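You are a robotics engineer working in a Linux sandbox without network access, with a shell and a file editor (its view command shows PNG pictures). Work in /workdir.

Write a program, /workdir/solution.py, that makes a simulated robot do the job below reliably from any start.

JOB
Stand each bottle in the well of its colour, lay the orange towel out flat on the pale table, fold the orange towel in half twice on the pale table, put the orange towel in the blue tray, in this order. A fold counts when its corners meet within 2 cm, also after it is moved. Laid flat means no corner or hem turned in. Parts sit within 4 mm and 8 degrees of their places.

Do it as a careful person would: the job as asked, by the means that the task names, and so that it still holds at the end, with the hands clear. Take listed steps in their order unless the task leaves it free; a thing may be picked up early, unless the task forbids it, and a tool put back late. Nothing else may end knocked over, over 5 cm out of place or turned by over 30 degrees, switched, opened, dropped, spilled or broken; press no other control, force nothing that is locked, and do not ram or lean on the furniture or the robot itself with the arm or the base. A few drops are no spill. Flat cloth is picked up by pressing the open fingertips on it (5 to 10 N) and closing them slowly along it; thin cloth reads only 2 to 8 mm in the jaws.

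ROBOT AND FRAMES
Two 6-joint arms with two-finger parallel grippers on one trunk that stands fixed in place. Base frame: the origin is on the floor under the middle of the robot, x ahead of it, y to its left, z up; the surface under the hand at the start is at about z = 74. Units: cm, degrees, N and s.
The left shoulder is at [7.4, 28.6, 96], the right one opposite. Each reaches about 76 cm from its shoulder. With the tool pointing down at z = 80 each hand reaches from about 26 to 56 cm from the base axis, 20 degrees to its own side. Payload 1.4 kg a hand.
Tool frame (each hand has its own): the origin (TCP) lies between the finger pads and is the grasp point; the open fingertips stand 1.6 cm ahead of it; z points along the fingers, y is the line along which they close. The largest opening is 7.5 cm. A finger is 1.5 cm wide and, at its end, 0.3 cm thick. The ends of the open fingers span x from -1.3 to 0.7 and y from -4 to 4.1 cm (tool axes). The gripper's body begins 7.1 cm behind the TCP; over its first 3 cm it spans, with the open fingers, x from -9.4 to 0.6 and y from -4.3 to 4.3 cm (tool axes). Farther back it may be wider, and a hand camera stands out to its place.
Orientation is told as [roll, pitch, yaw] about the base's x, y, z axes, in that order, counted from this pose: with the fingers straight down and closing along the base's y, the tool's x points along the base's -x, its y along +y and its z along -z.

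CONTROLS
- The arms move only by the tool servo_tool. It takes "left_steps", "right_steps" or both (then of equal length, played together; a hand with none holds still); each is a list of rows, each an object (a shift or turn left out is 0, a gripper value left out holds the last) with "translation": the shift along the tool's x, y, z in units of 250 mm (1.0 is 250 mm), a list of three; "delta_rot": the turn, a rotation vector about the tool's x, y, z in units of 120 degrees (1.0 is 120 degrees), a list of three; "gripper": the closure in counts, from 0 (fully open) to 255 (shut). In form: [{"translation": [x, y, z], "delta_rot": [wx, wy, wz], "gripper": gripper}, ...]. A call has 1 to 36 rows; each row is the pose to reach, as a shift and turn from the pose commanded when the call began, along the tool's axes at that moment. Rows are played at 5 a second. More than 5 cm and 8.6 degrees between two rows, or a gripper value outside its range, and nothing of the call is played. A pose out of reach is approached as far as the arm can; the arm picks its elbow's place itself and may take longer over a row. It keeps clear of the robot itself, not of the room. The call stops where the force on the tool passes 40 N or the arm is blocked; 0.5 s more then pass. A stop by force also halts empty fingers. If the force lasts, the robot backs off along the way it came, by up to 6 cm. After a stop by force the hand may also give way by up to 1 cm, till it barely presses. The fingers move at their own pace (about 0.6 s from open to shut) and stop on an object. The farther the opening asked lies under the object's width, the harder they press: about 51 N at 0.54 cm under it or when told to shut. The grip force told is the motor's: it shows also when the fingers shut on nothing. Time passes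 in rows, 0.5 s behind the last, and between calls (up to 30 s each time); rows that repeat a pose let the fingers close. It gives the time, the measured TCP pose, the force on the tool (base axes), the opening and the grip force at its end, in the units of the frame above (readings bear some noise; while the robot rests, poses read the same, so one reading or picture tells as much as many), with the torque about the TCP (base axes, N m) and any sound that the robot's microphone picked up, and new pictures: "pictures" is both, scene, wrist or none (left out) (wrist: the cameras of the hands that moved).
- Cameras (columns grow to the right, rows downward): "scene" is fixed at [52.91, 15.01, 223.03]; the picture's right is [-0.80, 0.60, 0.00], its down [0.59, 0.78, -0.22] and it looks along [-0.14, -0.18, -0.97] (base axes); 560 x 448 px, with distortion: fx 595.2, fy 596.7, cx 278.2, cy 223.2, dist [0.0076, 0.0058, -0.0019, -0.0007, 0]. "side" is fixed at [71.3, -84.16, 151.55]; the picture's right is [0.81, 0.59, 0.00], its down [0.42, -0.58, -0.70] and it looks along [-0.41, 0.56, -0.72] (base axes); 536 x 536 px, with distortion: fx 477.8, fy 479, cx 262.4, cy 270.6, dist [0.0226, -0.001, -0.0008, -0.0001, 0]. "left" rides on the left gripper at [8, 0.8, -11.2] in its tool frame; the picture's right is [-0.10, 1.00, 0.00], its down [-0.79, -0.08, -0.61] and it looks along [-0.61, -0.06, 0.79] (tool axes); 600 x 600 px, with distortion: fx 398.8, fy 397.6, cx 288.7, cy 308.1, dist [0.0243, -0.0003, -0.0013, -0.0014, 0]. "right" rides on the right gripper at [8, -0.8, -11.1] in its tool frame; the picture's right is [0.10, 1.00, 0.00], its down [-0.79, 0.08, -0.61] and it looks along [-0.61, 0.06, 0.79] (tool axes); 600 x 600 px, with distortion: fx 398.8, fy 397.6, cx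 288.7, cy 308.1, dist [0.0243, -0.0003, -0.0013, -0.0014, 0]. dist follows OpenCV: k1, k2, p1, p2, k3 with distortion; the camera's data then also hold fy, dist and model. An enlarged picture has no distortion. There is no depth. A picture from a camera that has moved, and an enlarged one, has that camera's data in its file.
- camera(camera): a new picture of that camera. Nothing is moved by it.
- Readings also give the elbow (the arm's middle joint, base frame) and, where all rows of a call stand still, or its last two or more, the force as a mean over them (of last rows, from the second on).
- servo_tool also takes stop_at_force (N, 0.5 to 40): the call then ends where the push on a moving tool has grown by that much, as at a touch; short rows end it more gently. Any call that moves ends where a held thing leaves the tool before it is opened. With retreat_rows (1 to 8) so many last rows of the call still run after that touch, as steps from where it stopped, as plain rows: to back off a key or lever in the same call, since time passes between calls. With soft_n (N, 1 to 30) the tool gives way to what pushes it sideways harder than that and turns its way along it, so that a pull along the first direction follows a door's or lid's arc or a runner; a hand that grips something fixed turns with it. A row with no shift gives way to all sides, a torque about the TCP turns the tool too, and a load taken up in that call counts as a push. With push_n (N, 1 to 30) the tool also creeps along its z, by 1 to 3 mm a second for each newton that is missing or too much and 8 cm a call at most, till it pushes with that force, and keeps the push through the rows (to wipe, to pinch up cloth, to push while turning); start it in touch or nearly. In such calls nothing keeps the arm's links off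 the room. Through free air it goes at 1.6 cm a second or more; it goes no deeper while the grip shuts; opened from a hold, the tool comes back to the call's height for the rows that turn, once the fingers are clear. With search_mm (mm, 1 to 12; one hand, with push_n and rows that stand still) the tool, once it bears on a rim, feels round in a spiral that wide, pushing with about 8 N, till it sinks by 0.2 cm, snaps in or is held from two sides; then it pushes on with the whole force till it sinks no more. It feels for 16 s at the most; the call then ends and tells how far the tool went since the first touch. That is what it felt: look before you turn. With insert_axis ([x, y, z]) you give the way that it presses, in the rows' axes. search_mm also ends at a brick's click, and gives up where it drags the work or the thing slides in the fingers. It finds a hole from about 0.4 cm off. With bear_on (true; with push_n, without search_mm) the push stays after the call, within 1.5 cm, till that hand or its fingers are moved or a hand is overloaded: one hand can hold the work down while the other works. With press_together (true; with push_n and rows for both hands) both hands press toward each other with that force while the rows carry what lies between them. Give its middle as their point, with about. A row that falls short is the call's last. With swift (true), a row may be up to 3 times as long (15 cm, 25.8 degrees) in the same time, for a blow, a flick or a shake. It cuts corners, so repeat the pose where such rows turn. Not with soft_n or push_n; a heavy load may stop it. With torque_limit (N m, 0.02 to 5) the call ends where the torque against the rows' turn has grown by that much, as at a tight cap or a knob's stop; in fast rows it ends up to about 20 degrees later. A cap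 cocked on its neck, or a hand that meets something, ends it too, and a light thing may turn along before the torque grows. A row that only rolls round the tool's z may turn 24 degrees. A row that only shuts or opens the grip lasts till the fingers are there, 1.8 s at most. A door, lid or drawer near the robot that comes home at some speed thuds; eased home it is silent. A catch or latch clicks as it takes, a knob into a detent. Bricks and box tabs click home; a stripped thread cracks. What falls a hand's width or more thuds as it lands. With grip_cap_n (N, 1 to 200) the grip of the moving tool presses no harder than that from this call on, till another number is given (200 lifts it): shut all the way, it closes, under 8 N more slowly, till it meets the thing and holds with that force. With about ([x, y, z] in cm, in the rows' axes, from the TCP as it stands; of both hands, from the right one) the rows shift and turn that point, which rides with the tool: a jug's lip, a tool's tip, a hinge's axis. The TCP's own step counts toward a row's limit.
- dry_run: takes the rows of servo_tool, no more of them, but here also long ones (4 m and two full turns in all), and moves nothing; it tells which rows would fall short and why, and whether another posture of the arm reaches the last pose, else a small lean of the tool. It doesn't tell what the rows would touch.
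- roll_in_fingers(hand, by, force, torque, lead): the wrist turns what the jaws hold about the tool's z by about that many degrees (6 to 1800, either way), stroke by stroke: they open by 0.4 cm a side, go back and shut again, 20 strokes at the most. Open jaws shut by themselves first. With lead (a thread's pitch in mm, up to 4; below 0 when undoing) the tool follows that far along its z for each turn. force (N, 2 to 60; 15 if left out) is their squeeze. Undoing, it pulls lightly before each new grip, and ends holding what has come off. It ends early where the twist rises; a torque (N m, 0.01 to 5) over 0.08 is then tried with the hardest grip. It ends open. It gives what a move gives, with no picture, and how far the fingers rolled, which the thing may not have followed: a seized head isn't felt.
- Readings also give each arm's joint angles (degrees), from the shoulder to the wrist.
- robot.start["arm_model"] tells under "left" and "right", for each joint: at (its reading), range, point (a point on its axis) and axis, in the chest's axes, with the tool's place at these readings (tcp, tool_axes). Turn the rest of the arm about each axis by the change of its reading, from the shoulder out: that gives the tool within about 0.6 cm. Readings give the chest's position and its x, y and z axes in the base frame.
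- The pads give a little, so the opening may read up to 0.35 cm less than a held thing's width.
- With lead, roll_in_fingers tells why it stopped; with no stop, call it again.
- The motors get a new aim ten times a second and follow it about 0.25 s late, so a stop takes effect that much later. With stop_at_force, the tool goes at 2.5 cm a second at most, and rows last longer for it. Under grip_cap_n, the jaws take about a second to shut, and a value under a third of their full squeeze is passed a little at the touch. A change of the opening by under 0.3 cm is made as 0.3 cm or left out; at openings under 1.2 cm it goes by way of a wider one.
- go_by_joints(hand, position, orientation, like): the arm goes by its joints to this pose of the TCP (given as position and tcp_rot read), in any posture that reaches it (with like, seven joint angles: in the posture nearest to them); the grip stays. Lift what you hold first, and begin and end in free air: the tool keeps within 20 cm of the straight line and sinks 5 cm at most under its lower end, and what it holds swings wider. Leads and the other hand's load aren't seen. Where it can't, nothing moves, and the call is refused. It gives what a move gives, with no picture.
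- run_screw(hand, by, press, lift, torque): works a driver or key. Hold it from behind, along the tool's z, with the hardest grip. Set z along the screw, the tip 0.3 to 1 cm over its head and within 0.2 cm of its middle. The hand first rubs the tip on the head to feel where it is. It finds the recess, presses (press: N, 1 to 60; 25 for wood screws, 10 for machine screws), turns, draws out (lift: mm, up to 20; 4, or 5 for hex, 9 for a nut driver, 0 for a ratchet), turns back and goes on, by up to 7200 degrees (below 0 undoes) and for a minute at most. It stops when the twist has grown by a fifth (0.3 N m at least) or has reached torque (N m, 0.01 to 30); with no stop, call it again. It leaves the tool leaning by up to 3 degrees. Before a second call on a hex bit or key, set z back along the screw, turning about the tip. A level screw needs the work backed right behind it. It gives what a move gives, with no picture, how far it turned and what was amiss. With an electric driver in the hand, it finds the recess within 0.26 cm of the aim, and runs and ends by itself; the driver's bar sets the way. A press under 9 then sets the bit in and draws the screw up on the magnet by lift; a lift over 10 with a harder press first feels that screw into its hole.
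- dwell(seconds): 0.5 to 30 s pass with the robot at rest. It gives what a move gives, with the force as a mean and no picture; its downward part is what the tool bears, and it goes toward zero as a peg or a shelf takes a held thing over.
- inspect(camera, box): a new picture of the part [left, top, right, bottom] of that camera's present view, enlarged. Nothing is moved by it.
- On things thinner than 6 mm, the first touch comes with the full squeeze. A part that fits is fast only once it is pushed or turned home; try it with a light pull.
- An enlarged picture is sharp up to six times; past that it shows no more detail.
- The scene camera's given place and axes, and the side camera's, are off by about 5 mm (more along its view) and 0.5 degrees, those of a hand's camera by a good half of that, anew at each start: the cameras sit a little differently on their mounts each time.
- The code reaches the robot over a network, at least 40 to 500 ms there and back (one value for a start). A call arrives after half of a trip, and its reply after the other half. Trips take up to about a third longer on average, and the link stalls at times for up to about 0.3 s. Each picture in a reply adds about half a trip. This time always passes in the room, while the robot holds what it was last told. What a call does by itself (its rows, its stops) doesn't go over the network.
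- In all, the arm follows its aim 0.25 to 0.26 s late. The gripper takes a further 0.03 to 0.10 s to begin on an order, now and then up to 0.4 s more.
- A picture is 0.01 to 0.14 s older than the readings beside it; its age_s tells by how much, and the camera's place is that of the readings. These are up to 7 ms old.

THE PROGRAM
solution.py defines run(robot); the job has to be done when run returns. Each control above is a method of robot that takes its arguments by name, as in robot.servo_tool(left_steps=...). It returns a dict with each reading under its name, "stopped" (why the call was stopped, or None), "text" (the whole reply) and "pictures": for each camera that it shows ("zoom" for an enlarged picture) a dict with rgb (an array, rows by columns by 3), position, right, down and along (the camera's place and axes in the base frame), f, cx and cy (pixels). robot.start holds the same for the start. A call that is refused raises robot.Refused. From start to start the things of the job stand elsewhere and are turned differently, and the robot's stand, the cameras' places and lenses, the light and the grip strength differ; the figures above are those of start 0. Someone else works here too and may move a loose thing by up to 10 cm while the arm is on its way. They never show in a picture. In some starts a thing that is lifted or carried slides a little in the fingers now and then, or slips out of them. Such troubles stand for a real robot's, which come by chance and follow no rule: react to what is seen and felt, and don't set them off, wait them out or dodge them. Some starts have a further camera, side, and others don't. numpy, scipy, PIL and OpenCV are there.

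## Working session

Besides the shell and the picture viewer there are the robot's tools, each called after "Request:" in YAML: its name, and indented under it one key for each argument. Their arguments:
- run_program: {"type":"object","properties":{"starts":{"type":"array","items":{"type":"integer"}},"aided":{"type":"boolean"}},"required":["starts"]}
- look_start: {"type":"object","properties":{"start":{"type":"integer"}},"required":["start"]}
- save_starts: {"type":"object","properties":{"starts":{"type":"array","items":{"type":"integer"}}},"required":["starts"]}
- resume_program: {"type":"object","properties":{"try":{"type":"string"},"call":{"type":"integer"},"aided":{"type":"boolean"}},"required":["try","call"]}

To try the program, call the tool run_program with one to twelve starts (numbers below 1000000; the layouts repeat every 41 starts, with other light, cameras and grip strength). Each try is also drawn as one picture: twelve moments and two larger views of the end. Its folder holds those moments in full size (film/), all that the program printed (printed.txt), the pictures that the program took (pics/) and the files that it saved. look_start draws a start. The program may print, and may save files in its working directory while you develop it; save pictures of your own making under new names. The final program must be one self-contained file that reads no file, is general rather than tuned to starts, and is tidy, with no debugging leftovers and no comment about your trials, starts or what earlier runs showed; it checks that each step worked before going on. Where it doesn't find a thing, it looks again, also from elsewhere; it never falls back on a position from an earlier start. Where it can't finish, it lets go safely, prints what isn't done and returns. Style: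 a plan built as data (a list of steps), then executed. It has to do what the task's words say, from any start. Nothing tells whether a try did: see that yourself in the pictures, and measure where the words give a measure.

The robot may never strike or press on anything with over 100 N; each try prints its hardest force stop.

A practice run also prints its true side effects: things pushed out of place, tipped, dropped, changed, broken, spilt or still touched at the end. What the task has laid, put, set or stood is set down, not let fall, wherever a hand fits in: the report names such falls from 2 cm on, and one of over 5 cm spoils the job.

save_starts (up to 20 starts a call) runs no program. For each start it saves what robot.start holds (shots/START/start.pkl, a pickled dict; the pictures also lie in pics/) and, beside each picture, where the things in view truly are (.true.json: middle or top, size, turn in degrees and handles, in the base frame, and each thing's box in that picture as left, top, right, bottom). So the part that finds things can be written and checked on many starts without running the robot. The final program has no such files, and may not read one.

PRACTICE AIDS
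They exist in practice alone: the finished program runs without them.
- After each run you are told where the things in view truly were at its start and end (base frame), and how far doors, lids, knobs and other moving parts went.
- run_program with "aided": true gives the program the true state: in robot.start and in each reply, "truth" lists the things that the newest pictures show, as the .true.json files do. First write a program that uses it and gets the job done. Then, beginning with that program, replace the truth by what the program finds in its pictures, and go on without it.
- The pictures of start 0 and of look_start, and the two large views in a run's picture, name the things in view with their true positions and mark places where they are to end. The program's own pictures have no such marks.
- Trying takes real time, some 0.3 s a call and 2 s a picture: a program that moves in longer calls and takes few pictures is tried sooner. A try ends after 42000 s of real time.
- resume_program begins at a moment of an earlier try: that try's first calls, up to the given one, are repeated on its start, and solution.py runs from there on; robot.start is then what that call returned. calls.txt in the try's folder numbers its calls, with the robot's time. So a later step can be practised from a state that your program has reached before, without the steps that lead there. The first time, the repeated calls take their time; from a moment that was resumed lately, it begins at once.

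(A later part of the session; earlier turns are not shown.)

```bash
cd /workdir; cat dev/f7.py | head -40; python3 dev/f7.py 066_start1 066_start11 066_start4 066_start5 066_start8 2>&1 | cut -c1-200; grep -h "layers\|far edge" runs/066*/log.txt
```

```text
import sys,re,os,numpy as np
np.set_printoptions(precision=1,suppress=True,linewidth=220,floatmode='fixed',sign=' ')
for r in sys.argv[1:]:
    L=open(f'/workdir/runs/{r}/log.txt').read().split('\n');on=False;order=None;print(r)
    for i,l in enumerate(L):
        if 'STEP fold the towel in half again' in l:
            on=True
            p=[k for k in L[:i] if 'TRUE' in k][-1]
            c=np.array(re.search(r'TRUE \[(.*?)\]',p)[1].split(),float).reshape(4,3)
            near=np.argsort(c[:,0])[:2];far=np.argsort(c[:,0])[2:]
            near=near[np.argsort(-c[near,2])];far=far[np.argsort(c[far,2])]
            order=list(near)+list(far);print('   before',*c[order]-[0,0,74])
        if on and 'TRUE' in l:
            c=np.array(re.search(r'TRUE \[(.*?)\]',l)[1].split(),float).reshape(4,3)[order]
            print(l[:10],c[0]-[0,0,74],'rel',*(c[1:]-c[0]))
        if on and re.search('STEP put|spine|scoop|lay ',l): print('  ',l[:60])
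066_start1
   before [ 26.3 -26.3   1.1] [ 25.8 -25.7   0.8] [ 55.5 -25.5   0.3] [ 55.8 -25.9   1.2]
[141 276s] [ 30.1 -25.4   6.6] rel [ 0.4  0.2 -3.1] [24.7 -0.2 -6.3] [25.1 -0.5 -5.5]
[144 278s] [ 36.6 -25.0  11.8] rel [-0.4  0.1 -2.9] [ 18.2  -0.6 -11.5] [ 18.6  -0.9 -10.7]
[149 283s] [ 51.0 -25.2   6.6] rel [-0.4  0.1 -3.0] [ 4.4 -0.4 -6.3] [ 4.8 -0.6 -5.5]
[155 295s] [ 55.8 -25.8   1.9] rel [-1.7  0.5  0.4] [-0.4  0.2 -1.6] [ 0.0 -0.1 -1.0]
   [155 295s] STEP put the towel in the tray 1
   [155 295s] spine 0.92 -104.98 [ 0.74 -0.43 -0.51]
[162 307s] [ 56.1 -25.9   1.8] rel [-1.9  0.4  0.4] [-0.4  0.2 -1.5] [ 0.0 -0.1 -0.9]
   [162 307s] scoop 0.25 -90.0 -17.91 [ 0.29  0.91 -0.31]
[176 328s] [ 53.3 -25.5   2.0] rel [-2.5  0.8  0.9] [-0.3  0.3 -1.7] [ 0.0  0.0 -1.1]
[182 341s] [ 56.1 -17.5  25.1] rel [-2.5  1.0  0.8] [-2.9 -1.2 -4.0] [-1.6 -1.3 -2.6]
   [182 341s] lay 17.5 45
[187 346s] [ 57.8 -58.2  25.7] rel [-0.2  2.6  0.6] [-2.5  2.2 -4.2] [-1.9  0.9 -2.9]
[189 351s] [ 52.3 -58.8  15.6] rel [-0.2  2.5  0.6] [-2.8  2.8 -4.4] [-2.3  1.3 -3.1]
[192 357s] [ 33.7 -60.6   4.4] rel [-0.1  2.5  0.4] [ 0.0  0.4 -3.6] [-0.7 -0.1 -2.1]
[198 363s] [ 32.2 -60.7   2.1] rel [-0.4  2.5  0.3] [ 1.7  0.1 -1.4] [ 0.7 -0.1 -1.0]
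   [198 363s] STEP lay the towel out flat 3
066_start11
   before [ 26.9 -26.5   0.9] [ 27.6 -27.2   0.8] [ 56.4 -26.1   0.3] [ 56.8 -26.5   1.0]
[142 263s] [ 31.6 -25.9   3.2] rel [-0.3 -0.5  3.2] [24.3 -0.3 -2.9] [24.8 -0.6 -2.2]
[145 265s] [ 37.2 -25.5   8.1] rel [ 0.5 -0.5  3.2] [18.7 -0.7 -7.8] [19.2 -1.0 -7.1]
[150 270s] [ 51.9 -25.2   2.9] rel [ 0.6 -0.5  3.2] [ 4.5 -1.0 -2.6] [ 5.0 -1.3 -1.8]
[156 281s] [ 55.5 -25.5   2.5] rel [ 1.2 -0.4 -0.3] [ 0.8 -0.8 -2.2] [ 1.3 -1.0 -1.6]
   [156 281s] STEP put the towel in the tray 1
   [156 281s] spine 0.92 -103.52 [ 0.75 -0.41 -0.51]
[163 292s] [ 55.6 -25.7   2.3] rel [ 1.6 -0.3 -0.2] [ 1.2 -0.6 -2.0] [ 1.8 -0.8 -1.4]
   [163 292s] scoop 0.25 -90.0 -19.38 [ 0.28  0.91 -0.31]
[177 312s] [ 51.4 -24.5   3.0] rel [ 1.9 -0.7  0.1] [ 1.3 -0.8 -2.7] [ 1.8 -1.3 -1.9]
[183 325s] [ 54.5 -16.2  25.4] rel [ 1.9 -0.7  0.1] [ 1.0 -1.6 -2.6] [ 1.5 -1.9 -1.6]
   [183 325s] lay 17.5 50
[186 330s] [ 64.8 -54.0  25.9] rel [ 0.4 -2.0  0.0] [-1.0 -1.5 -2.9] [-1.0 -2.1 -2.0]
[188 334s] [ 59.6 -54.7  16.0] rel [ 0.3 -1.9 -0.1] [-1.1 -1.4 -2.9] [-1.1 -2.0 -2.1]
[191 339s] [ 41.1 -57.9   4.5] rel [ 0.0 -1.9  0.1] [-0.8 -1.6 -2.7] [-0.7 -2.1 -1.2]
[197 346s] [ 39.9 -58.1   2.5] rel [ 0.3 -1.9  0.1] [ 0.3 -1.6 -1.8] [ 0.2 -2.0 -1.2]
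066_start4
   before [ 27.1 -24.0   0.9] [ 26.6 -23.2   0.3] [ 56.3 -23.5   0.3] [ 56.6 -23.1   0.8]
[193 357s] [ 30.9 -23.6   4.8] rel [ 0.3  0.7 -1.6] [24.9  0.1 -4.5] [25.2  0.5 -4.0]
[196 359s] [ 37.2 -23.3  10.1] rel [-0.2  0.7 -1.6] [18.6 -0.2 -9.8] [18.9  0.2 -9.3]
[201 363s] [ 51.6 -23.4   4.7] rel [-0.2  0.7 -1.6] [ 4.4 -0.2 -4.4] [ 4.7  0.2 -3.9]
[207 375s] [ 56.0 -23.6   2.3] rel [-2.1  0.1  0.6] [ 0.0  0.0 -2.0] [ 0.3  0.4 -1.5]
   [207 375s] STEP put the towel in the tray 1
   [207 375s] spine 0.92 -106.63 [ 0.73 -0.46 -0.51]
[213 384s] [ 56.3 -23.8   2.2] rel [-2.2  0.1  0.7] [-0.1  0.0 -1.9] [ 0.3  0.4 -1.4]
   [213 384s] scoop 0.25 -90.0 -6.27 [ 0.13  0.94 -0.31]
[228 403s] [ 55.9 -23.3   2.1] rel [-2.2  0.3  1.1] [ 0.0  0.2 -1.8] [ 0.3  0.7 -1.3]
[234 415s] [ 57.3 -15.3  25.2] rel [-2.4  0.7  1.4] [-0.6 -0.8 -3.6] [ 0.2  0.1 -1.5]
   [234 415s] lay 17.5 30
[237 421s] [ 49.1 -66.9  24.2] rel [ 1.1  2.2  1.8] [-0.5  1.0 -3.5] [ 0.4 -0.4 -1.7]
[239 424s] [ 44.2 -64.5  14.6] rel [ 1.2  2.0  1.8] [-0.1  1.3 -3.8] [ 0.4 -0.4 -1.8]
[242 429s] [ 27.8 -56.6   3.8] rel [ 2.1  1.3  2.2] [ 1.0 -0.8 -2.7] [ 0.5 -0.7 -1.9]
[248 435s] [ 27.0 -56.3   1.9] rel [ 0.3  2.7  1.0] [ 1.8 -1.2 -1.2] [ 1.2 -1.1 -0.7]
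066_start5
   before [ 28.5 -30.2   0.6] [ 27.6 -29.4   0.3] [ 57.3 -26.4   0.3] [ 57.9 -27.0   0.8]
[152 315s] [ 32.3 -29.1   4.1] rel [-0.1  0.7 -1.2] [24.5  2.5 -3.8] [25.0  2.0 -3.3]
[155 318s] [ 37.2 -28.3   9.7] rel [ 0.3  0.6 -1.3] [19.6  1.7 -9.4] [20.1  1.2 -8.9]
[160 323s] [ 53.3 -26.6   4.5] rel [ 0.0  0.6 -1.4] [ 4.0 -0.6 -4.2] [ 4.6 -1.2 -3.7]
[166 336s] [ 59.1 -27.0   2.5] rel [-2.2  1.0  0.0] [-1.8 -0.4 -2.2] [-1.3 -1.0 -1.7]
   [166 336s] STEP put the towel in the tray 1
   [166 336s] spine 0.92 -104.45 [ 0.75 -0.43 -0.51]
[172 347s] [ 59.6 -27.2   2.5] rel [-2.3  0.9 -0.1] [-1.9 -0.4 -2.2] [-1.4 -1.0 -1.7]
   [172 347s] scoop 0.25 -90.0 -28.44 [ 0.41  0.86 -0.31]
[186 369s] [ 55.2 -25.8   2.6] rel [-1.8  2.0  0.3] [-1.5  0.2 -2.3] [-1.1 -0.5 -1.7]
[192 384s] [ 58.8 -18.0  24.7] rel [-1.9  2.0  0.9] [-8.0 -1.5 -5.6] [-2.6 -1.7 -1.3]
   [192 384s] lay 17.5 45
[197 389s] [ 57.9 -56.9  24.7] rel [ 0.9  2.6  1.5] [-5.1  6.6 -5.7] [-2.8  1.4 -0.7]
[199 395s] [ 52.2 -57.2  13.9] rel [ 1.2  2.4  2.0] [-2.7  4.6 -6.3] [-2.2  1.1 -0.1]
[202 401s] [ 34.6 -58.7   4.3] rel [ 1.2  2.8  0.5] [ 2.2  0.9 -3.6] [-1.0  0.5 -1.0]
[208 408s] [ 33.1 -58.6   2.3] rel [-0.2  2.6  0.2] [ 3.7  0.8 -1.6] [ 0.0  0.3 -1.6]
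   [208 408s] STEP put the tray back 1
[217 426s] [ 32.5 -52.1   2.3] rel [-0.1  2.6  0.2] [ 3.8  0.8 -1.6] [ 0.1  0.4 -1.6]
066_start8
   before [ 26.6 -28.4   0.9] [ 26.5 -28.3   0.3] [ 56.2 -28.0   0.4] [ 56.2 -28.6   0.9]
[174 305s] [ 30.8 -28.0   3.7] rel [ 0.0  0.1 -0.9] [24.9  0.0 -3.3] [25.0 -0.5 -2.8]
[177 306s] [ 36.8 -28.0   9.0] rel [-0.2  0.1 -1.0] [18.9  0.0 -8.6] [19.0 -0.5 -8.1]
[182 310s] [ 51.5 -28.4   3.9] rel [-0.3  0.0 -1.0] [ 5.2  0.6 -3.5] [ 5.3  0.1 -2.9]
[188 320s] [ 57.1 -28.4   2.5] rel [-1.8  0.0 -0.2] [-0.4  0.6 -2.2] [-0.3  0.1 -1.6]
   [188 320s] STEP put the towel in the tray 1
   [188 320s] spine 0.92 -103.82 [ 0.75 -0.42 -0.51]
[196 331s] [ 57.3 -28.5   2.4] rel [-1.9  0.0 -0.2] [-0.3  0.7 -2.1] [-0.2  0.2 -1.5]
   [196 331s] scoop 0.31 -90.0 -29.08 [ 0.45  0.84 -0.31]
[210 350s] [ 51.9 -28.0   2.3] rel [-2.4  1.1  0.6] [ 0.0  0.9 -1.9] [-0.1  0.4 -1.3]
[216 362s] [ 55.8 -20.7  24.7] rel [-2.1  1.6  1.5] [-2.7  0.1 -4.1] [-1.4 -0.2 -2.1]
   [216 362s] lay 17.5 50
[221 366s] [ 59.0 -56.6  25.1] rel [-0.7  2.6  1.4] [-2.1  2.0 -4.2] [-1.4  0.9 -2.3]
[223 370s] [ 53.8 -57.6  15.4] rel [-0.7  2.5  1.3] [-1.9  2.0 -4.1] [-1.3  0.8 -2.1]
[226 375s] [ 35.4 -62.4   3.9] rel [-0.5  2.6  1.3] [ 0.5  0.7 -2.4] [-0.3  0.4 -1.4]
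[232 381s] [ 34.7 -62.4   2.7] rel [-1.3  2.4 -0.2] [ 1.1  0.6 -2.0] [ 0.3  0.3 -1.4]
   [232 381s] STEP put the tray back 1
[241 396s] [ 31.2 -51.4   2.7] rel [-1.3  2.4 -0.2] [ 1.1  0.5 -2.0] [ 0.3  0.3 -1.4]
[141 276s] layers [0.87, 0.82] [array([ 4.56, -3.29,  0.95]), array([4.06, 3.97, 0.56])]
[143 278s] far edge [-0.3   0.05  0.  ] 0.66
[142 263s] layers [0.84, 0.75] [array([ 4.43, -3.11,  0.28]), array([4.01, 3.88, 0.72])]
[144 265s] far edge [-0.15 -0.06  0.  ] 0.55
[151 274s] layers [0.72, 0.36] [array([ 4.65, -4.06,  1.2 ]), array([4.24, 3.21, 1.3 ])]
[187 321s] layers [0.72, 0.39] [array([ 4.72, -4.31,  1.32]), array([4.18, 3.11, 1.33])]
[219 369s] layers [0.69, 0.45] [array([ 4.95, -3.86,  1.17]), array([4.08, 3.73, 0.7 ])]
[221 371s] far edge [-0.02 -0.13  0.  ] -0.93
[197 416s] layers [0.85, 1.1] [array([ 4.82, -3.88,  0.5 ]), array([4.13, 4.25, 0.71])]
[199 419s] far edge [-0.02 -0.14  0.  ] 0.55
[167 286s] layers [0.47, 0.81] [array([ 4.7 , -4.07,  0.9 ]), array([4.62, 3.84, 0.97])]
[169 288s] far edge [ 0.32 -0.06  0.  ] 0.09
[197 379s] layers [0.8, 0.82] [array([ 4.94, -3.34,  0.76]), array([4.54, 4.13, 0.45])]
[199 382s] far edge [-0.16 -0.03  0.  ] 0.71
[193 357s] layers [0.83, 1.21] [array([ 4.67, -3.48,  1.13]), array([4.1 , 4.06, 0.53])]
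[195 359s] far edge [-0.29 -0.06  0.  ] 0.86
[152 315s] layers [0.84, 0.76] [array([ 4.7 , -3.88,  1.26]), array([3.69, 4.58, 0.48])]
[154 318s] far edge [-0.35 -0.11  0.  ] 0.44
[174 305s] layers [0.83, 0.78] [array([ 4.87, -3.65,  0.71]), array([4.14, 4.19, 0.6 ])]
[176 306s] far edge [-0.17  0.01  0.  ] 0.6
[172 354s] layers [0.77, 1.06] [array([ 4.57, -3.69,  1.35]), array([4.19, 4.25, 0.71])]
[174 356s] far edge [-0.32  0.32  0.  ] 1.51
```

```bash
cd /workdir; cat dev/s2.py; grep -n "STEP\|spine\|scoop\|lay " runs/066_start{1,4,5,8,9,11}/log.txt | grep -v "flat" | cut -c1-160
```

```text
#!/usr/bin/env python3
# s2.py cols size run:first:last ... [-- names]
import sys;sys.path.insert(0,'/workdir/dev')
from s import *
a=sys.argv[3:];names=a[a.index('--')+1:] if '--' in a else [];a=a[:a.index('--')] if '--' in a else a
I=[(r.split('start')[1]+':%d%s'%(n,k[0]),im) for r,f,l in (x.split(':') for x in a) for n,im,k in items(r,int(f),int(l),names)]
montage([i[1] for i in I],int(sys.argv[1]),'/workdir/viz/a.jpg',[i[0] for i in I],int(sys.argv[2]));print(len(I))
runs/066_start1/log.txt:2:[0 0s] STEP calibrate the arms and the cameras 1
runs/066_start1/log.txt:22:[21 26s] STEP find the bottles' holder 1
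runs/066_start1/log.txt:30:[24 31s] STEP find the towel and the tray 1
runs/066_start1/log.txt:173:[97 197s] STEP fold the towel in half 1
runs/066_start1/log.txt:222:[122 235s] STEP turn the halved towel 1
runs/066_start1/log.txt:241:[131 258s] STEP fold the towel in half again 1
runs/066_start1/log.txt:285:[155 295s] STEP put the towel in the tray 1
runs/066_start1/log.txt:286:[155 295s] spine 0.92 -104.98 [ 0.74 -0.43 -0.51]
runs/066_start1/log.txt:295:[162 307s] scoop 0.25 -90.0 -17.91 [ 0.29  0.91 -0.31]
runs/066_start1/log.txt:319:[182 341s] lay 17.5 45
runs/066_start4/log.txt:2:[0 0s] STEP calibrate the arms and the cameras 1
runs/066_start4/log.txt:21:[21 24s] STEP find the bottles' holder 1
runs/066_start4/log.txt:30:[24 28s] STEP find the towel and the tray 1
runs/066_start4/log.txt:265:[148 285s] STEP fold the towel in half 1
runs/066_start4/log.txt:315:[174 320s] STEP turn the halved towel 1
runs/066_start4/log.txt:334:[183 342s] STEP fold the towel in half again 1
runs/066_start4/log.txt:378:[207 375s] STEP put the towel in the tray 1
runs/066_start4/log.txt:379:[207 375s] spine 0.92 -106.63 [ 0.73 -0.46 -0.51]
runs/066_start4/log.txt:387:[213 384s] scoop 0.25 -90.0 -6.27 [ 0.13  0.94 -0.31]
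runs/066_start4/log.txt:412:[234 415s] lay 17.5 30
runs/066_start5/log.txt:2:[0 0s] STEP calibrate the arms and the cameras 1
runs/066_start5/log.txt:21:[21 30s] STEP find the bottles' holder 1
runs/066_start5/log.txt:30:[24 36s] STEP find the towel and the tray 1
runs/066_start5/log.txt:35:[27 42s] STEP make room for the towel 1
runs/066_start5/log.txt:187:[108 226s] STEP fold the towel in half 1
runs/066_start5/log.txt:236:[133 272s] STEP turn the halved towel 1
runs/066_start5/log.txt:255:[142 297s] STEP fold the towel in half again 1
runs/066_start5/log.txt:299:[166 336s] STEP put the towel in the tray 1
runs/066_start5/log.txt:300:[166 336s] spine 0.92 -104.45 [ 0.75 -0.43 -0.51]
runs/066_start5/log.txt:308:[172 347s] scoop 0.25 -90.0 -28.44 [ 0.41  0.86 -0.31]
runs/066_start5/log.txt:332:[192 384s] lay 17.5 45
runs/066_start5/log.txt:355:[208 408s] STEP put the tray back 1
runs/066_start8/log.txt:2:[0 0s] STEP calibrate the arms and the cameras 1
runs/066_start8/log.txt:22:[21 23s] STEP find the bottles' holder 1
runs/066_start8/log.txt:30:[24 28s] STEP find the towel and the tray 1
runs/066_start8/log.txt:35:[27 34s] STEP make room for the towel 1
runs/066_start8/log.txt:48:[36 47s] STEP make room for the towel 2
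runs/066_start8/log.txt:228:[130 231s] STEP fold the towel in half 1
runs/066_start8/log.txt:277:[155 267s] STEP turn the halved towel 1
runs/066_start8/log.txt:296:[164 289s] STEP fold the towel in half again 1
runs/066_start8/log.txt:340:[188 320s] STEP put the towel in the tray 1
runs/066_start8/log.txt:341:[188 320s] spine 0.92 -103.82 [ 0.75 -0.42 -0.51]
runs/066_start8/log.txt:351:[196 331s] scoop 0.31 -90.0 -29.08 [ 0.45  0.84 -0.31]
runs/066_start8/log.txt:375:[216 362s] lay 17.5 50
runs/066_start8/log.txt:398:[232 381s] STEP put the tray back 1
runs/066_start9/log.txt:2:[0 0s] STEP calibrate the arms and the cameras 1
runs/066_start9/log.txt:21:[21 29s] STEP find the bottles' holder 1
runs/066_start9/log.txt:29:[24 33s] STEP find the towel and the tray 1
runs/066_start9/log.txt:218:[128 272s] STEP fold the towel in half 1
runs/066_start9/log.txt:267:[153 312s] STEP turn the halved towel 1
runs/066_start9/log.txt:286:[162 335s] STEP fold the towel in half again 1
runs/066_start9/log.txt:330:[186 374s] STEP put the towel in the tray 1
runs/066_start9/log.txt:331:[186 374s] spine 0.92 -105.89 [ 0.74 -0.45 -0.51]
runs/066_start9/log.txt:339:[192 385s] scoop 0.28 -90.0 -17.01 [ 0.29  0.91 -0.31]
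runs/066_start9/log.txt:363:[212 419s] lay 17.5 30
runs/066_start11/log.txt:2:[0 0s] STEP calibrate the arms and the cameras 1
runs/066_start11/log.txt:22:[21 25s] STEP find the bottles' holder 1
runs/066_start11/log.txt:30:[24 29s] STEP find the towel and the tray 1
runs/066_start11/log.txt:173:[97 186s] STEP fold the towel in half 1
runs/066_start11/log.txt:223:[123 225s] STEP turn the halved towel 1
runs/066_start11/log.txt:242:[132 246s] STEP fold the towel in half again 1
runs/066_start11/log.txt:286:[156 281s] STEP put the towel in the tray 1
runs/066_start11/log.txt:287:[156 281s] spine 0.92 -103.52 [ 0.75 -0.41 -0.51]
runs/066_start11/log.txt:296:[163 292s] scoop 0.25 -90.0 -19.38 [ 0.28  0.91 -0.31]
runs/066_start11/log.txt:320:[183 325s] lay 17.5 50
```

```bash
cd /workdir; python3 dev/s2.py 7 280 066_start1:150:198 066_start8:183:232
```

```text
32
```

View /workdir/viz/a.jpg

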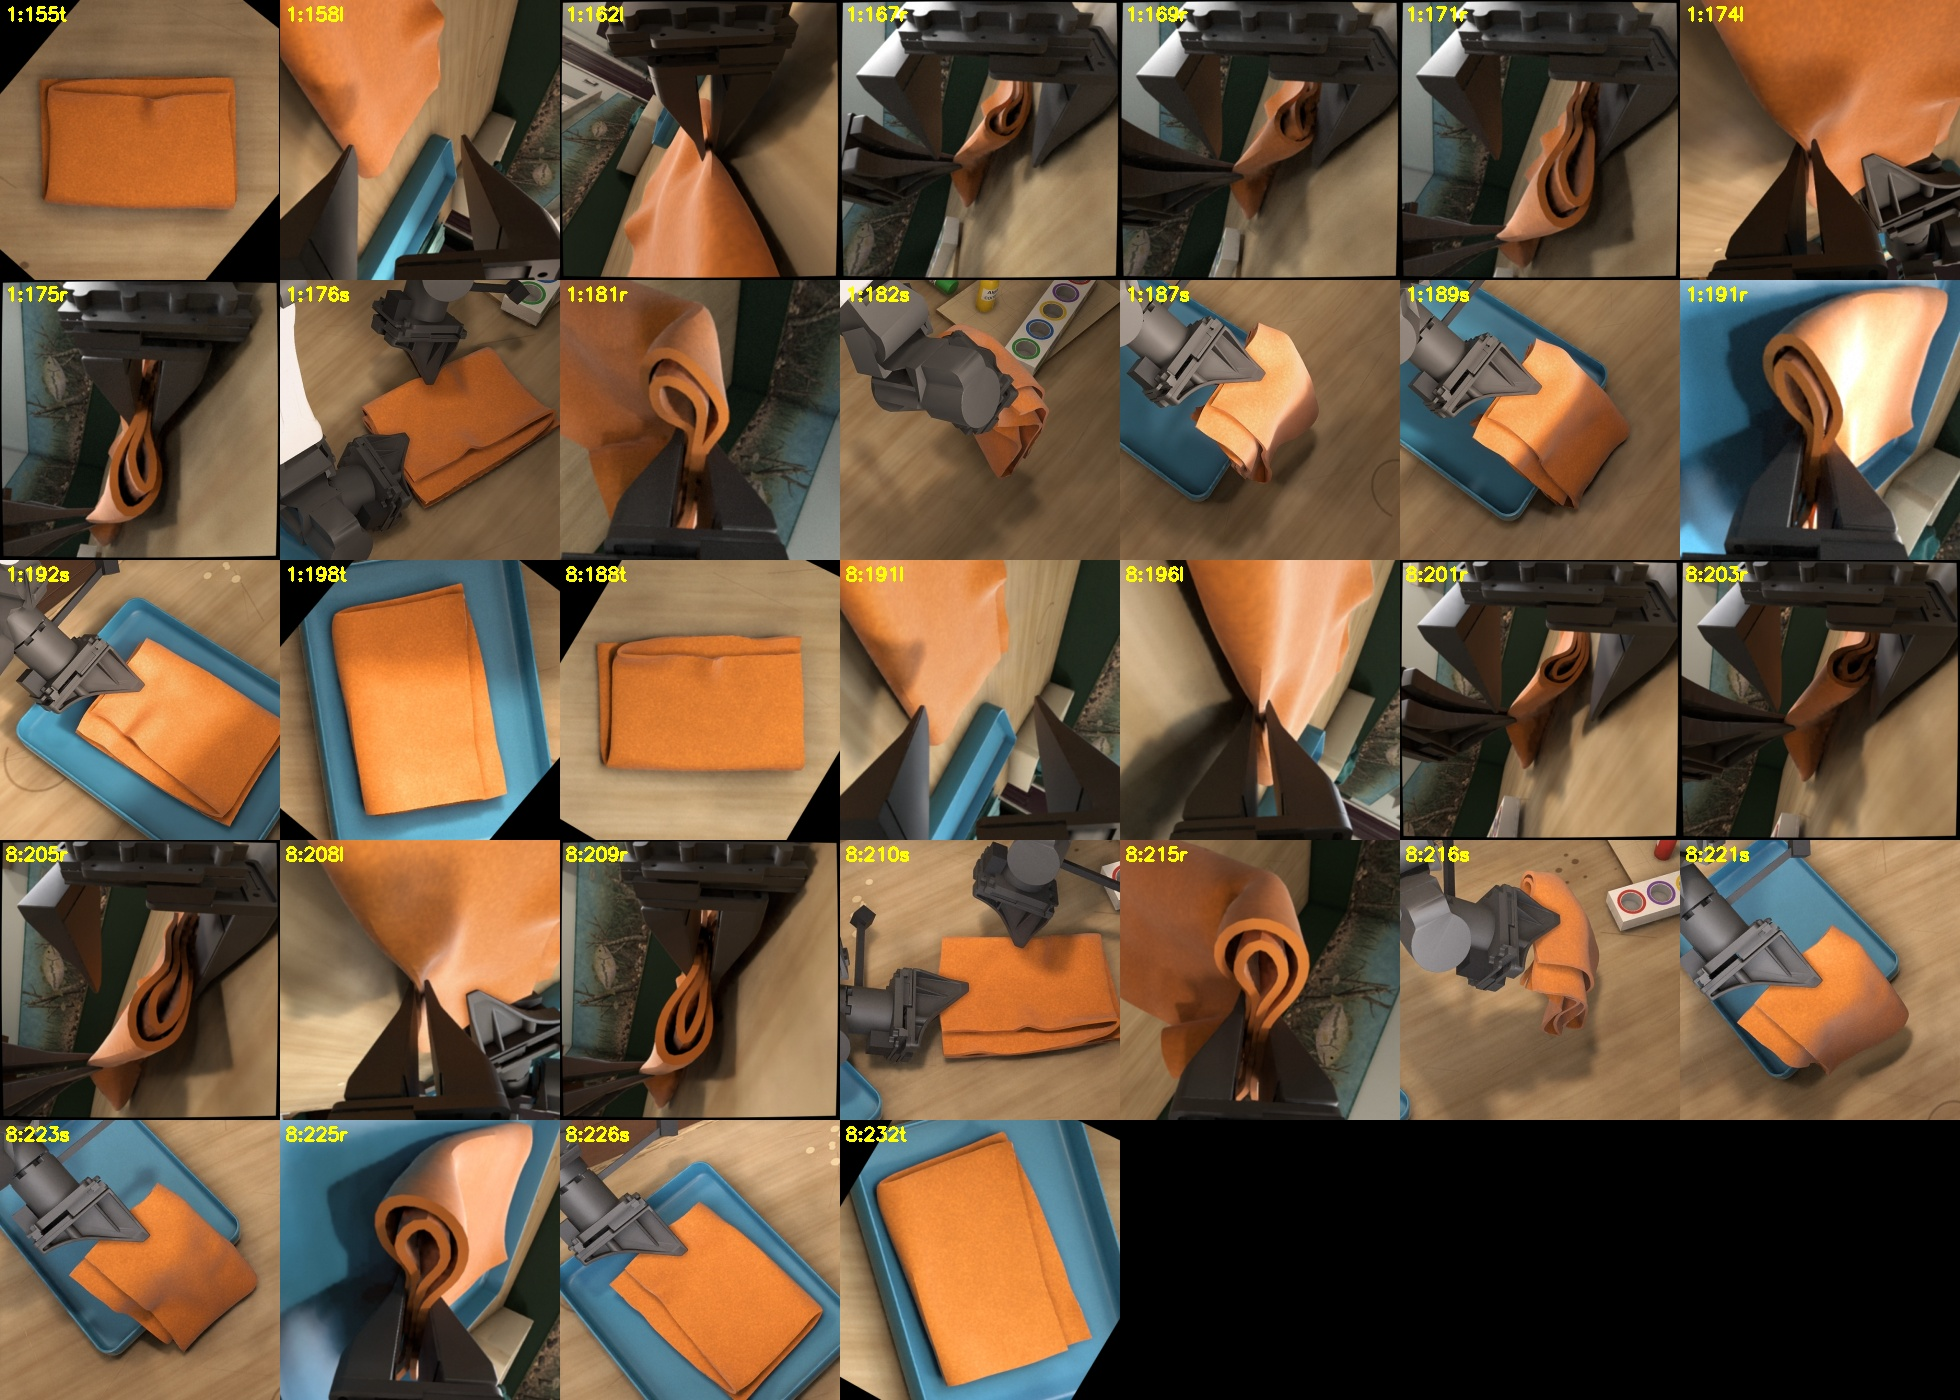

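```bash
cd /workdir; for s in 1 3 8 9 2 5; do awk '/STEP fold the towel in half 1/,/STEP turn/' runs/066_start$s/log.txt | grep -E "carry|pinned|plan middle" | sed 's/array//g; s/np.float64//g' | cut -c1-200 | tail -9; echo; done; sed -n '/^def take_spine/,$p' src_bak060/p8_towel.py
```

```text
[97 197s] plan middle 0.47 [ 43.06 -14.    74.  ] {'left': ((-91.0), ([-0.  , -0.21, -0.98])), 'right': ((-91.0), ([ 0.  ,  0.1 , -0.99]))}
[107 214s] pinned {'left': ([ 0.25, 12.25,  0.63]), 'right': ([  0.12, -12.03,   0.32])} [0.51, 0.55]
[110 214s]   carry [('l', ([43.26, -1.44, 86.  ]), ([-15.,   0.,  -0.])), ('r', ([ 42.85, -26.55,  86.  ]), ([0., 0., 0.]))] 0.65
[110 214s]   carry [('l', ([43.26, -1.44, 97.5 ]), ([-15.,   0.,  -0.])), ('r', ([ 42.85, -26.55,  97.5 ]), ([0., 0., 0.]))] 0.8
[110 214s]   carry [('l', ([62.  , -1.94, 97.  ]), ([0., 0., 0.])), ('r', ([ 62.  , -27.06,  97.  ]), ([ 0.,  0., 15.]))] 1.51
[112 220s]   carry [('l', ([60.  , -1.94, 95.8 ]), ([0., 0., 0.])), ('r', ([ 60.  , -27.06,  95.8 ]), ([ 0.,  0., 15.]))] 0.26
[112 220s]   carry [('l', ([47.  , -1.94, 89.3 ]), ([0., 0., 0.])), ('r', ([ 47.  , -27.06,  89.3 ]), ([ 0.,  0., 15.]))] 0.49
[114 224s]   carry [('l', ([39.  , -1.94, 81.  ]), ([0., 0., 0.])), ('r', ([ 39.  , -27.06,  81.  ]), ([15., -0.,  0.]))] 0.77
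[114 224s]   carry [('l', ([33.  , -1.94, 76.  ]), ([0., 0., 0.])), ('r', ([ 33.  , -27.06,  76.  ]), ([15., -0.,  0.]))] 0.28

[152 298s] plan middle 2.52 [ 44.41 -18.76  74.  ] {'left': ((-99.0), ([-0.09, -0.58, -0.81])), 'right': ((81.0), ([ 0.,  0., -1.]))}
[163 318s] pinned {'left': ([ 0.1 , 11.53,  0.61]), 'right': ([  0.14, -13.04,   0.14])} [0.51, 0.56]
[166 318s]   carry [('l', ([46.28, -6.25, 86.  ]), ([-30.,   4.,   0.])), ('r', ([ 42.53, -31.27,  86.  ]), ([0., 0., 0.]))] 1.54
[166 318s]   carry [('l', ([46.28, -6.25, 97.5 ]), ([-15.,   2., -15.])), ('r', ([ 42.53, -31.27,  97.5 ]), ([0., 0., 0.]))] 0.81
[166 318s]   carry [('l', ([63.59, -5.1 , 97.  ]), ([0., 0., 0.])), ('r', ([ 61.82, -30.34,  97.  ]), ([15., -1., 15.]))] 1.83
[168 324s]   carry [('l', ([61.59, -4.96, 95.8 ]), ([0., 0., 0.])), ('r', ([ 59.83, -30.2 ,  95.8 ]), ([15., -1., 15.]))] 0.51
[168 324s]   carry [('l', ([48.62, -4.05, 89.3 ]), ([0., 0., 0.])), ('r', ([ 46.86, -29.29,  89.3 ]), ([15., -1., 15.]))] 0.78
[170 328s]   carry [('l', ([40.64, -3.5 , 81.  ]), ([ -0.,   0., -15.])), ('r', ([ 38.88, -28.74,  81.  ]), ([15., -1.,  0.]))] 0.91
[170 328s]   carry [('l', ([34.66, -3.08, 76.  ]), ([ -0.,   0., -15.])), ('r', ([ 32.89, -28.32,  76.  ]), ([15., -1., -0.]))] 0.55

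[130 231s] plan middle 0.92 [ 43.99 -18.65  74.  ] {'left': ((-87.0), ([ 0.02, -0.41, -0.91])), 'right': ((93.0), ([ 0.,  0., -1.]))}
[140 247s] pinned {'left': ([ 0.21, 11.55,  0.57]), 'right': ([  0.18, -12.89,   0.28])} [0.54, 0.49]
[143 247s]   carry [('l', ([43.28, -6.12, 86.  ]), ([-30.,  -2.,  -0.])), ('r', ([ 44.69, -31.19,  86.  ]), ([0., 0., 0.]))] 1.48
[143 247s]   carry [('l', ([43.28, -6.12, 97.5 ]), ([-15.,  -1., -15.])), ('r', ([ 44.69, -31.19,  97.5 ]), ([0., 0., 0.]))] 0.84
[143 247s]   carry [('l', ([61.83, -4.76, 97.  ]), ([-15.,  -1.,   0.])), ('r', ([ 63.58, -29.8 ,  97.  ]), ([ 0.,  0., 15.]))] 1.4
[145 252s]   carry [('l', ([59.83, -4.9 , 95.8 ]), ([-15.,  -1.,   0.])), ('r', ([ 61.59, -29.94,  95.8 ]), ([ 0.,  0., 15.]))] 0.51
[145 252s]   carry [('l', ([46.87, -5.8 , 89.3 ]), ([0., 0., 0.])), ('r', ([ 48.62, -30.85,  89.3 ]), ([15.,  1., 15.]))] 0.73
[147 256s]   carry [('l', ([38.89, -6.36, 81.  ]), ([ -0.,  -0., -15.])), ('r', ([ 40.64, -31.4 ,  81.  ]), ([15.,  1.,  0.]))] 0.73
[147 256s]   carry [('l', ([32.9 , -6.78, 76.  ]), ([  0.,  -0., -15.])), ('r', ([ 34.65, -31.82,  76.  ]), ([15.,  1.,  0.]))] 0.54

[128 272s] plan middle 1.28 [ 41.46 -19.12  74.  ] {'left': ((-95.0), ([-0.04, -0.41, -0.91])), 'right': ((-95.0), ([ 0.,  0., -1.]))}
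[138 289s] pinned {'left': ([ 0.3 , 11.77,  1.15]), 'right': ([  0.18, -12.12,   0.22])} [0.55, 0.51]
[141 289s]   carry [('l', ([42.58, -6.92, 86.  ]), ([-30.,   3.,   0.])), ('r', ([ 40.34, -31.33,  86.  ]), ([0., 0., 0.]))] 1.49
[141 289s]   carry [('l', ([42.58, -6.92, 97.5 ]), ([-15.,   1.,   0.])), ('r', ([ 40.34, -31.33,  97.5 ]), ([ 0., -0., 15.]))] 0.87
[141 289s]   carry [('l', ([62.  , -5.74, 97.  ]), ([0., 0., 0.])), ('r', ([ 62.  , -30.26,  97.  ]), ([ 0.,  0., 15.]))] 1.21
[143 296s]   carry [('l', ([60.  , -5.74, 95.8 ]), ([0., 0., 0.])), ('r', ([ 60.  , -30.26,  95.8 ]), ([ 0.,  0., 15.]))] 0.26
[143 296s]   carry [('l', ([47.  , -5.74, 89.3 ]), ([0., 0., 0.])), ('r', ([ 47.  , -30.26,  89.3 ]), ([ 0.,  0., 15.]))] 0.51
[145 300s]   carry [('l', ([39.  , -5.74, 81.  ]), ([0., 0., 0.])), ('r', ([ 39.  , -30.26,  81.  ]), ([-0., -0., 15.]))] 0.59
[145 300s]   carry [('l', ([33.  , -5.74, 76.  ]), ([ -0.,  -0., -15.])), ('r', ([ 33.  , -30.26,  76.  ]), ([15., -0.,  0.]))] 0.55

[109 194s] plan middle 1.44 [ 44.72 -15.56  74.  ] {'left': ((-99.0), ([-0.07, -0.49, -0.87])), 'right': ((81.0), ([ 0.,  0., -1.]))}
[119 209s] pinned {'left': ([ 0.4 , 11.33,  0.66]), 'right': ([  0.21, -12.88,   0.05])} [0.53, 0.55]
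[122 209s]   carry [('l', ([46.56, -3.24, 86.  ]), ([-30.,   4.,   0.])), ('r', ([ 42.88, -27.88,  86.  ]), ([0., 0., 0.]))] 1.49
[122 209s]   carry [('l', ([46.56, -3.24, 97.5 ]), ([-15.,   2.,  -0.])), ('r', ([ 42.88, -27.88,  97.5 ]), ([15., -2.,  0.]))] 0.85
[122 209s]   carry [('l', ([64.95, -6.59, 97.  ]), ([  0.,  -0., -15.])), ('r', ([ 61.49, -31.26,  97.  ]), ([-0.,  0., 15.]))] 2.27
[124 215s]   carry [('l', ([62.97, -6.31, 95.8 ]), ([  0.,  -0., -15.])), ('r', ([ 59.51, -30.98,  95.8 ]), ([-0.,  0., 15.]))] 0.51
[124 215s]   carry [('l', ([50.1 , -4.51, 89.3 ]), ([  0.,  -0., -30.])), ('r', ([ 46.63, -29.18,  89.3 ]), ([ 15.,  -2., -15.]))] 1.96
[126 218s]   carry [('l', ([42.18, -3.39, 81.  ]), ([-15.,   2., -15.])), ('r', ([ 38.71, -28.06,  81.  ]), ([0., 0., 0.]))] 1.1
[126 218s]   carry [('l', ([36.24, -2.56, 76.  ]), ([-15.,   2., -15.])), ('r', ([ 32.77, -27.23,  76.  ]), ([0., 0., 0.]))] 0.54

[108 226s] plan middle 0.92 [ 43.98 -18.18  74.  ] {'left': ((-88.0), ([ 0.02, -0.41, -0.91])), 'right': ((92.0), ([ 0.,  0., -1.]))}
[118 247s] pinned {'left': ([ 0.14, 11.7 ,  0.83]), 'right': ([  0.06, -12.8 ,   0.12])} [0.48, 0.48]
[121 247s]   carry [('l', ([43.5 , -5.63, 86.  ]), ([-30.,  -1.,  -0.])), ('r', ([ 44.46, -30.74,  86.  ]), ([0., 0., 0.]))] 1.48
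[121 247s]   carry [('l', ([43.5 , -5.63, 97.5 ]), ([-15.,  -1., -15.])), ('r', ([ 44.46, -30.74,  97.5 ]), ([0., 0., 0.]))] 0.83
[121 247s]   carry [('l', ([61.83, -4.24, 97.  ]), ([  0.,   0., -15.])), ('r', ([ 63.58, -29.32,  97.  ]), ([15.,  1.,  0.]))] 2.22
[123 254s]   carry [('l', ([59.83, -4.38, 95.8 ]), ([  0.,   0., -15.])), ('r', ([ 61.59, -29.45,  95.8 ]), ([15.,  1.,  0.]))] 0.53
[123 254s]   carry [('l', ([46.86, -5.29, 89.3 ]), ([0., 0., 0.])), ('r', ([ 48.62, -30.36,  89.3 ]), ([ 0.,  0., 30.]))] 1.77
[125 258s]   carry [('l', ([38.88, -5.85, 81.  ]), ([ -0.,  -0., -15.])), ('r', ([ 40.64, -30.92,  81.  ]), ([15.,  1.,  0.]))] 1.33
[125 258s]   carry [('l', ([32.9 , -6.27, 76.  ]), ([  0.,  -0., -15.])), ('r', ([ 34.65, -31.34,  76.  ]), ([15.,  1.,  0.]))] 0.54

def take_spine(rig, room, spine):
    """Nip the folded towel's second crease like a book's spine; gives the hand's yaw to it.

    A deeper bite would take in more of the upper half than of the lower, and drag it askew.
    """
    hand, obstacles, widths = "right", room.obstacles(), np.r_[np.arange(6.5, 1.2, -0.5), 0]
    pinch = Pinch(placed(spine, [2.0, -0.5, 5.8]), bearing(spine.R[:, 0]), widths[0], 56.0)
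    later = Pose(spine.p + [0, -15, 5], turn("yz", [pinch.tilt, 60]))
    cost, poses = plan_pinches(rig, {hand: pinch}, obstacles, 4, {hand: joined(later, inverted(spine))})
    dbg("spine", cost, yaw_of(poses[hand].R), poses[hand].R[:, 2])  #dbg
    if np.isinf(cost):
        raise Trouble("the folded towel is out of reach")
    hover(rig, poses, obstacles, pinch.opening)
    confirm_towel(rig, room, hand, spine.p + 3.5 * UP)
    descend(rig, hand, poses[hand], 0.2)
    aim = rig.arms[hand].aim
    rig.move({hand: [closed_to(pinch, aim, max(width, 1)) for width in widths]}, opening=widths)
    check_hold(rig, [hand])
    dbg_hold(rig)  #dbg
    return yaw_to_cloth(pinch, aim)


def put_in_tray(rig, room):
    """Tow the folded towel over the tray's rim by its spine: hanging free would fan out its corners."""
    corners = fit_sheet(room.towel).corners
    spine = max((edge_between(corners[k - 1], corners[k]) for k in range(4)),
                key=lambda edge: edge.R[:, 0] @ heading(room.packet_facing))
    yaw = take_spine(rig, room, spine)
    middle = Pose(placed(spine, [7.3, 0, 0]), spine.R)

    def towed(line, ahead, height, tilt):
        R = line.R @ attitude(yaw, 0, -np.sign(yaw) * tilt)
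        return {"right": Pose(placed(line, [ahead - 5.8, -0.5, height]), R)}, 12

    for _ in range(3):
        tray = room.tray
        goal = frame(tray.p, 90 + 0.65 * bearing(tray.R[:, 0]))
        way, twist = placed(goal, [25, 0, 0]) - middle.p, turn_vector(goal.R @ middle.R.T)
        # The towel is pulled as early in its turn as can be, and pushed as late.
        frames = [Pose(middle.p + np.minimum(share * way, share ** 2 * way),
                       turn_by(share * twist) @ middle.R) for share in np.linspace(0, 1, 5)]
        room.packet_facing, middle = 60, frames[-1]
        carry(rig, [towed(line, 0, 2.6, 20) for line in frames], room.obstacles(), speed=5)
        survey_tray(rig, room)
        if norm(room.tray.p - tray.p) < 2:
            break
    obstacles, room.packet_facing = room.obstacles(but=["tray"]) + tray_walls(room.tray), 90
    carry(rig, [towed(goal, *place) for place in ((21.3, 9, 10), (15, 9.5, 6), (9, 8.5, 6))],
          obstacles, speed=7)
    dbg_side(rig, 18)  #dbg
    carry(rig, [towed(goal, *place) for place in ((3.5, 6.5, 6), (0, 2.6, 10))], obstacles, speed=7)
    dbg_side(rig, 18)  #dbg
    rig.set_jaws(["right"], [1.5, 2.5, 3.5, 4.5])
    survey_towel(rig, room, 4 * LAYER)
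```

```bash
cd /workdir; for s in 2 3 5 9 4 11; do grep "scoop" runs/066_start$s/log.txt; done; python3 - <<'E'
import re,subprocess
a=[]
for s in (2,3,5,9,4,11):
    n=int(re.search(r'\[(\d+) \d+s\] scoop',open(f'/workdir/runs/066_start{s}/log.txt').read())[1]);a.append(f'066_start{s}:{n+3}:{n+22}')
subprocess.run(['python3','dev/s2.py','6','330',*a,'--','right','side'])
E
```

```text
[187 312s] scoop 0.25 -90.0 -15.95 [ 0.29  0.91 -0.31]
[218 409s] scoop 0.25 -90.0 -21.8 [ 0.43  0.85 -0.31]
[172 347s] scoop 0.25 -90.0 -28.44 [ 0.41  0.86 -0.31]
[192 385s] scoop 0.28 -90.0 -17.01 [ 0.29  0.91 -0.31]
[213 384s] scoop 0.25 -90.0 -6.27 [ 0.13  0.94 -0.31]
[163 292s] scoop 0.25 -90.0 -19.38 [ 0.28  0.91 -0.31]
42
```

View /workdir/viz/a.jpg

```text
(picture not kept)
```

```bash
cd /workdir; cat dev/f3.py | head -30; for r in 050 055 056 059 060; do python3 dev/g.py $r | awk '/^0/{n=$0;next} /quart/{if($(NF-11)<6 && $(NF-9)<7 && $(NF-7)<7)print n,$0}' | cut -c1-150; done
```

```text
# f3.py runs: layer offsets through the put
import sys,os,re,glob;sys.path.insert(0,'/workdir/dev');os.chdir('/tmp')
from sol import *
nums=lambda s:np.array(re.findall(r'-?\d+\.?\d*',s),float)
for pre in sys.argv[1].split(','):
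  for d in sorted(glob.glob('/workdir/runs/'+pre+'*')):
    log=open(d+'/log.txt').read();m=re.search(r'TOWEL.*\n.*TRUE.*\n.*STEP put the towel',log)
    if not m: continue
    seg=log[m.start():];k=list(re.finditer(r'TOWEL.*\n.*\n',seg))
    if len(k)<2: continue
    seg=seg[:k[1].end()];H=[nums(x).reshape(4,3) for x in re.findall(r'TRUE \[(.*?)\]',seg)]
    k=H[0][:,2].argmin();o=[k,3-k,(3-k)^1,k^1];print(os.path.basename(d),re.findall(r'mv r.* w (0\.\d+)',seg)[:1])
    for c,ang in zip(H,(0,0,90,90,90)):
        c=c[o];b=heading(ang);a=heading(ang-90);f=lambda i,j:'%d%d(%4.1f %4.1f)'%(i+1,j+1,(c[j]-c[i])@a,(c[j]-c[i])@b)
        print('   ',f(0,1),f(3,2),f(0,3),f(1,2))
050_start12    172 quart ( -0.7   1.3 z 0.5) (  0.6  -0.2 z 1.5) ( -0.9  -0.4 z 1.6)  pairs 12 1.5 34 1.5 23 2.0 14 1.0 | 13 0.6 24 1.7
050_start16    133 quart ( -0.5   0.2 z 1.0) (  0.7  -0.7 z 1.6) ( -0.4  -2.2 z 3.1)  pairs 12 0.5 34 1.8 23 1.5 14 2.2 | 13 1.0 24 2.4
050_start16    149 quart ( -0.1   0.4 z 0.8) (  0.8   0.3 z 1.6) (  0.5  -1.8 z 3.0)  pairs 12 0.4 34 2.1 23 0.9 14 1.8 | 13 0.9 24 2.3
050_start19    184 quart ( -0.4   0.0 z 0.5) ( -0.6   0.5 z 1.8) ( -2.1  -1.5 z 1.5)  pairs 12 0.4 34 2.6 23 0.5 14 2.6 | 13 0.8 24 2.3
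050_start19    201 quart ( -0.1   0.2 z 0.5) ( -0.3   0.8 z 1.8) ( -1.1  -1.6 z 1.6)  pairs 12 0.2 34 2.6 23 0.7 14 1.9 | 13 0.9 24 2.1
050_start25    185 quart ( -0.6   0.5 z 0.3) ( -0.2   1.0 z 1.2) ( -1.3  -0.4 z 1.4)  pairs 12 0.7 34 1.8 23 0.7 14 1.4 | 13 1.0 24 1.1
050_start25    203 quart ( -0.4   0.4 z 0.5) ( -0.2   0.8 z 1.3) ( -1.5  -1.4 z 1.5)  pairs 12 0.6 34 2.5 23 0.4 14 2.1 | 13 0.8 24 2.1
050_start27    195 quart ( -1.3   0.7 z 0.0) ( -1.8   0.5 z 1.3) ( -2.1  -0.6 z 1.3)  pairs 12 1.5 34 1.2 23 0.5 14 2.2 | 13 1.9 24 1.6
055_start10    133 quart ( -1.7   1.2 z 0.7) ( -0.4   1.2 z 1.3) ( -1.0   0.4 z 3.1)  pairs 12 2.1 34 1.0 23 1.3 14 1.1 | 13 1.3 24 1.1
055_start10    150 quart ( -1.6   1.9 z 0.3) (  0.0   1.9 z 0.9) ( -0.4   0.3 z 3.2)  pairs 12 2.4 34 1.7 23 1.6 14 0.5 | 13 1.9 24 2.0
055_start4    185 quart (  0.0   0.9 z 0.7) ( -0.4   2.2 z 1.5) ( -0.6   0.6 z 2.1)  pairs 12 0.9 34 1.6 23 1.4 14 0.8 | 13 2.3 24 0.7
055_start4    202 quart ( -0.1   1.4 z 0.7) ( -1.2   3.0 z 1.4) ( -1.0   1.4 z 2.1)  pairs 12 1.4 34 1.6 23 2.0 14 1.7 | 13 3.3 24 0.9
055_start5    145 quart ( -0.9   1.1 z 0.6) (  0.4   1.9 z 0.9) ( -2.0   1.1 z 2.2)  pairs 12 1.4 34 2.5 23 1.5 14 2.3 | 13 1.9 24 1.1
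055_start5    162 quart ( -0.6   1.8 z 0.6) (  0.7   2.3 z 0.8) ( -1.0   1.5 z 1.9)  pairs 12 1.9 34 2.0 23 1.4 14 1.8 | 13 2.4 24 0.6
055_start5    171 quart ( -0.6   1.8 z 0.6) (  0.8   2.3 z 0.8) ( -1.1   1.5 z 1.9)  pairs 12 1.9 34 2.1 23 1.5 14 1.8 | 13 2.5 24 0.6
056_start4    211 quart ( -0.4   1.2 z 0.0) ( -1.0  -1.3 z 5.1) ( -3.4  -0.3 z 2.2)  pairs 12 1.3 34 2.6 23 2.6 14 3.4 | 13 1.6 24 3.4
056_start6    274 quart ( -0.1   1.0 z 0.4) (  0.6   1.6 z 0.7) (  0.1  -0.4 z 2.7)  pairs 12 1.0 34 2.0 23 0.9 14 0.4 | 13 1.7 24 1.4
056_start6    292 quart ( -0.1   0.9 z 0.4) (  0.5   1.3 z 0.9) (  0.5  -1.4 z 2.8)  pairs 12 0.9 34 2.7 23 0.7 14 1.5 | 13 1.4 24 2.4
056_start6    301 quart ( -0.1   0.9 z 0.4) (  0.4   1.2 z 0.9) (  0.5  -1.4 z 2.8)  pairs 12 0.9 34 2.6 23 0.6 14 1.5 | 13 1.3 24 2.4
059_start13    134 quart (  0.4   0.2 z 0.6) (  0.3   1.5 z 2.2) ( -0.2  -0.3 z 1.6)  pairs 12 0.4 34 1.8 23 1.3 14 0.4 | 13 1.5 24 0.8
059_start13    154 quart (  0.2   0.5 z 0.5) (  0.4   2.1 z 2.3) (  0.9   0.1 z 1.8)  pairs 12 0.5 34 2.1 23 1.6 14 0.9 | 13 2.1 24 0.8
059_start2    199 quart (  1.1  -0.3 z 0.3) (  0.8   1.2 z 1.7) (  0.5  -1.2 z 2.5)  pairs 12 1.1 34 2.4 23 1.5 14 1.3 | 13 1.4 24 1.1
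059_start2    216 quart (  0.8   0.2 z 0.4) (  0.3   1.5 z 1.8) (  0.1  -0.9 z 2.5)  pairs 12 0.8 34 2.4 23 1.4 14 0.9 | 13 1.5 24 1.3
059_start7    132 quart (  0.2  -0.0 z 0.6) ( -0.4   1.0 z 2.6) ( -0.7  -0.8 z 2.2)  pairs 12 0.2 34 1.8 23 1.2 14 1.1 | 13 1.1 24 1.2
059_start7    149 quart (  0.2   0.1 z 0.7) ( -0.2   0.6 z 2.5) ( -0.1  -1.4 z 2.1)  pairs 12 0.2 34 2.0 23 0.6 14 1.4 | 13 0.6 24 1.6
060_start7    154 quart (  0.2   0.4 z 0.7) ( -0.3   0.6 z 2.0) ( -0.7  -1.3 z 2.5)  pairs 12 0.4 34 1.9 23 0.5 14 1.5 | 13 0.7 24 1.9
060_start7    172 quart (  0.4   0.5 z 0.7) (  0.2   0.7 z 1.9) ( -0.2  -2.6 z 2.6)  pairs 12 0.6 34 3.3 23 0.3 14 2.6 | 13 0.7 24 3.2
```

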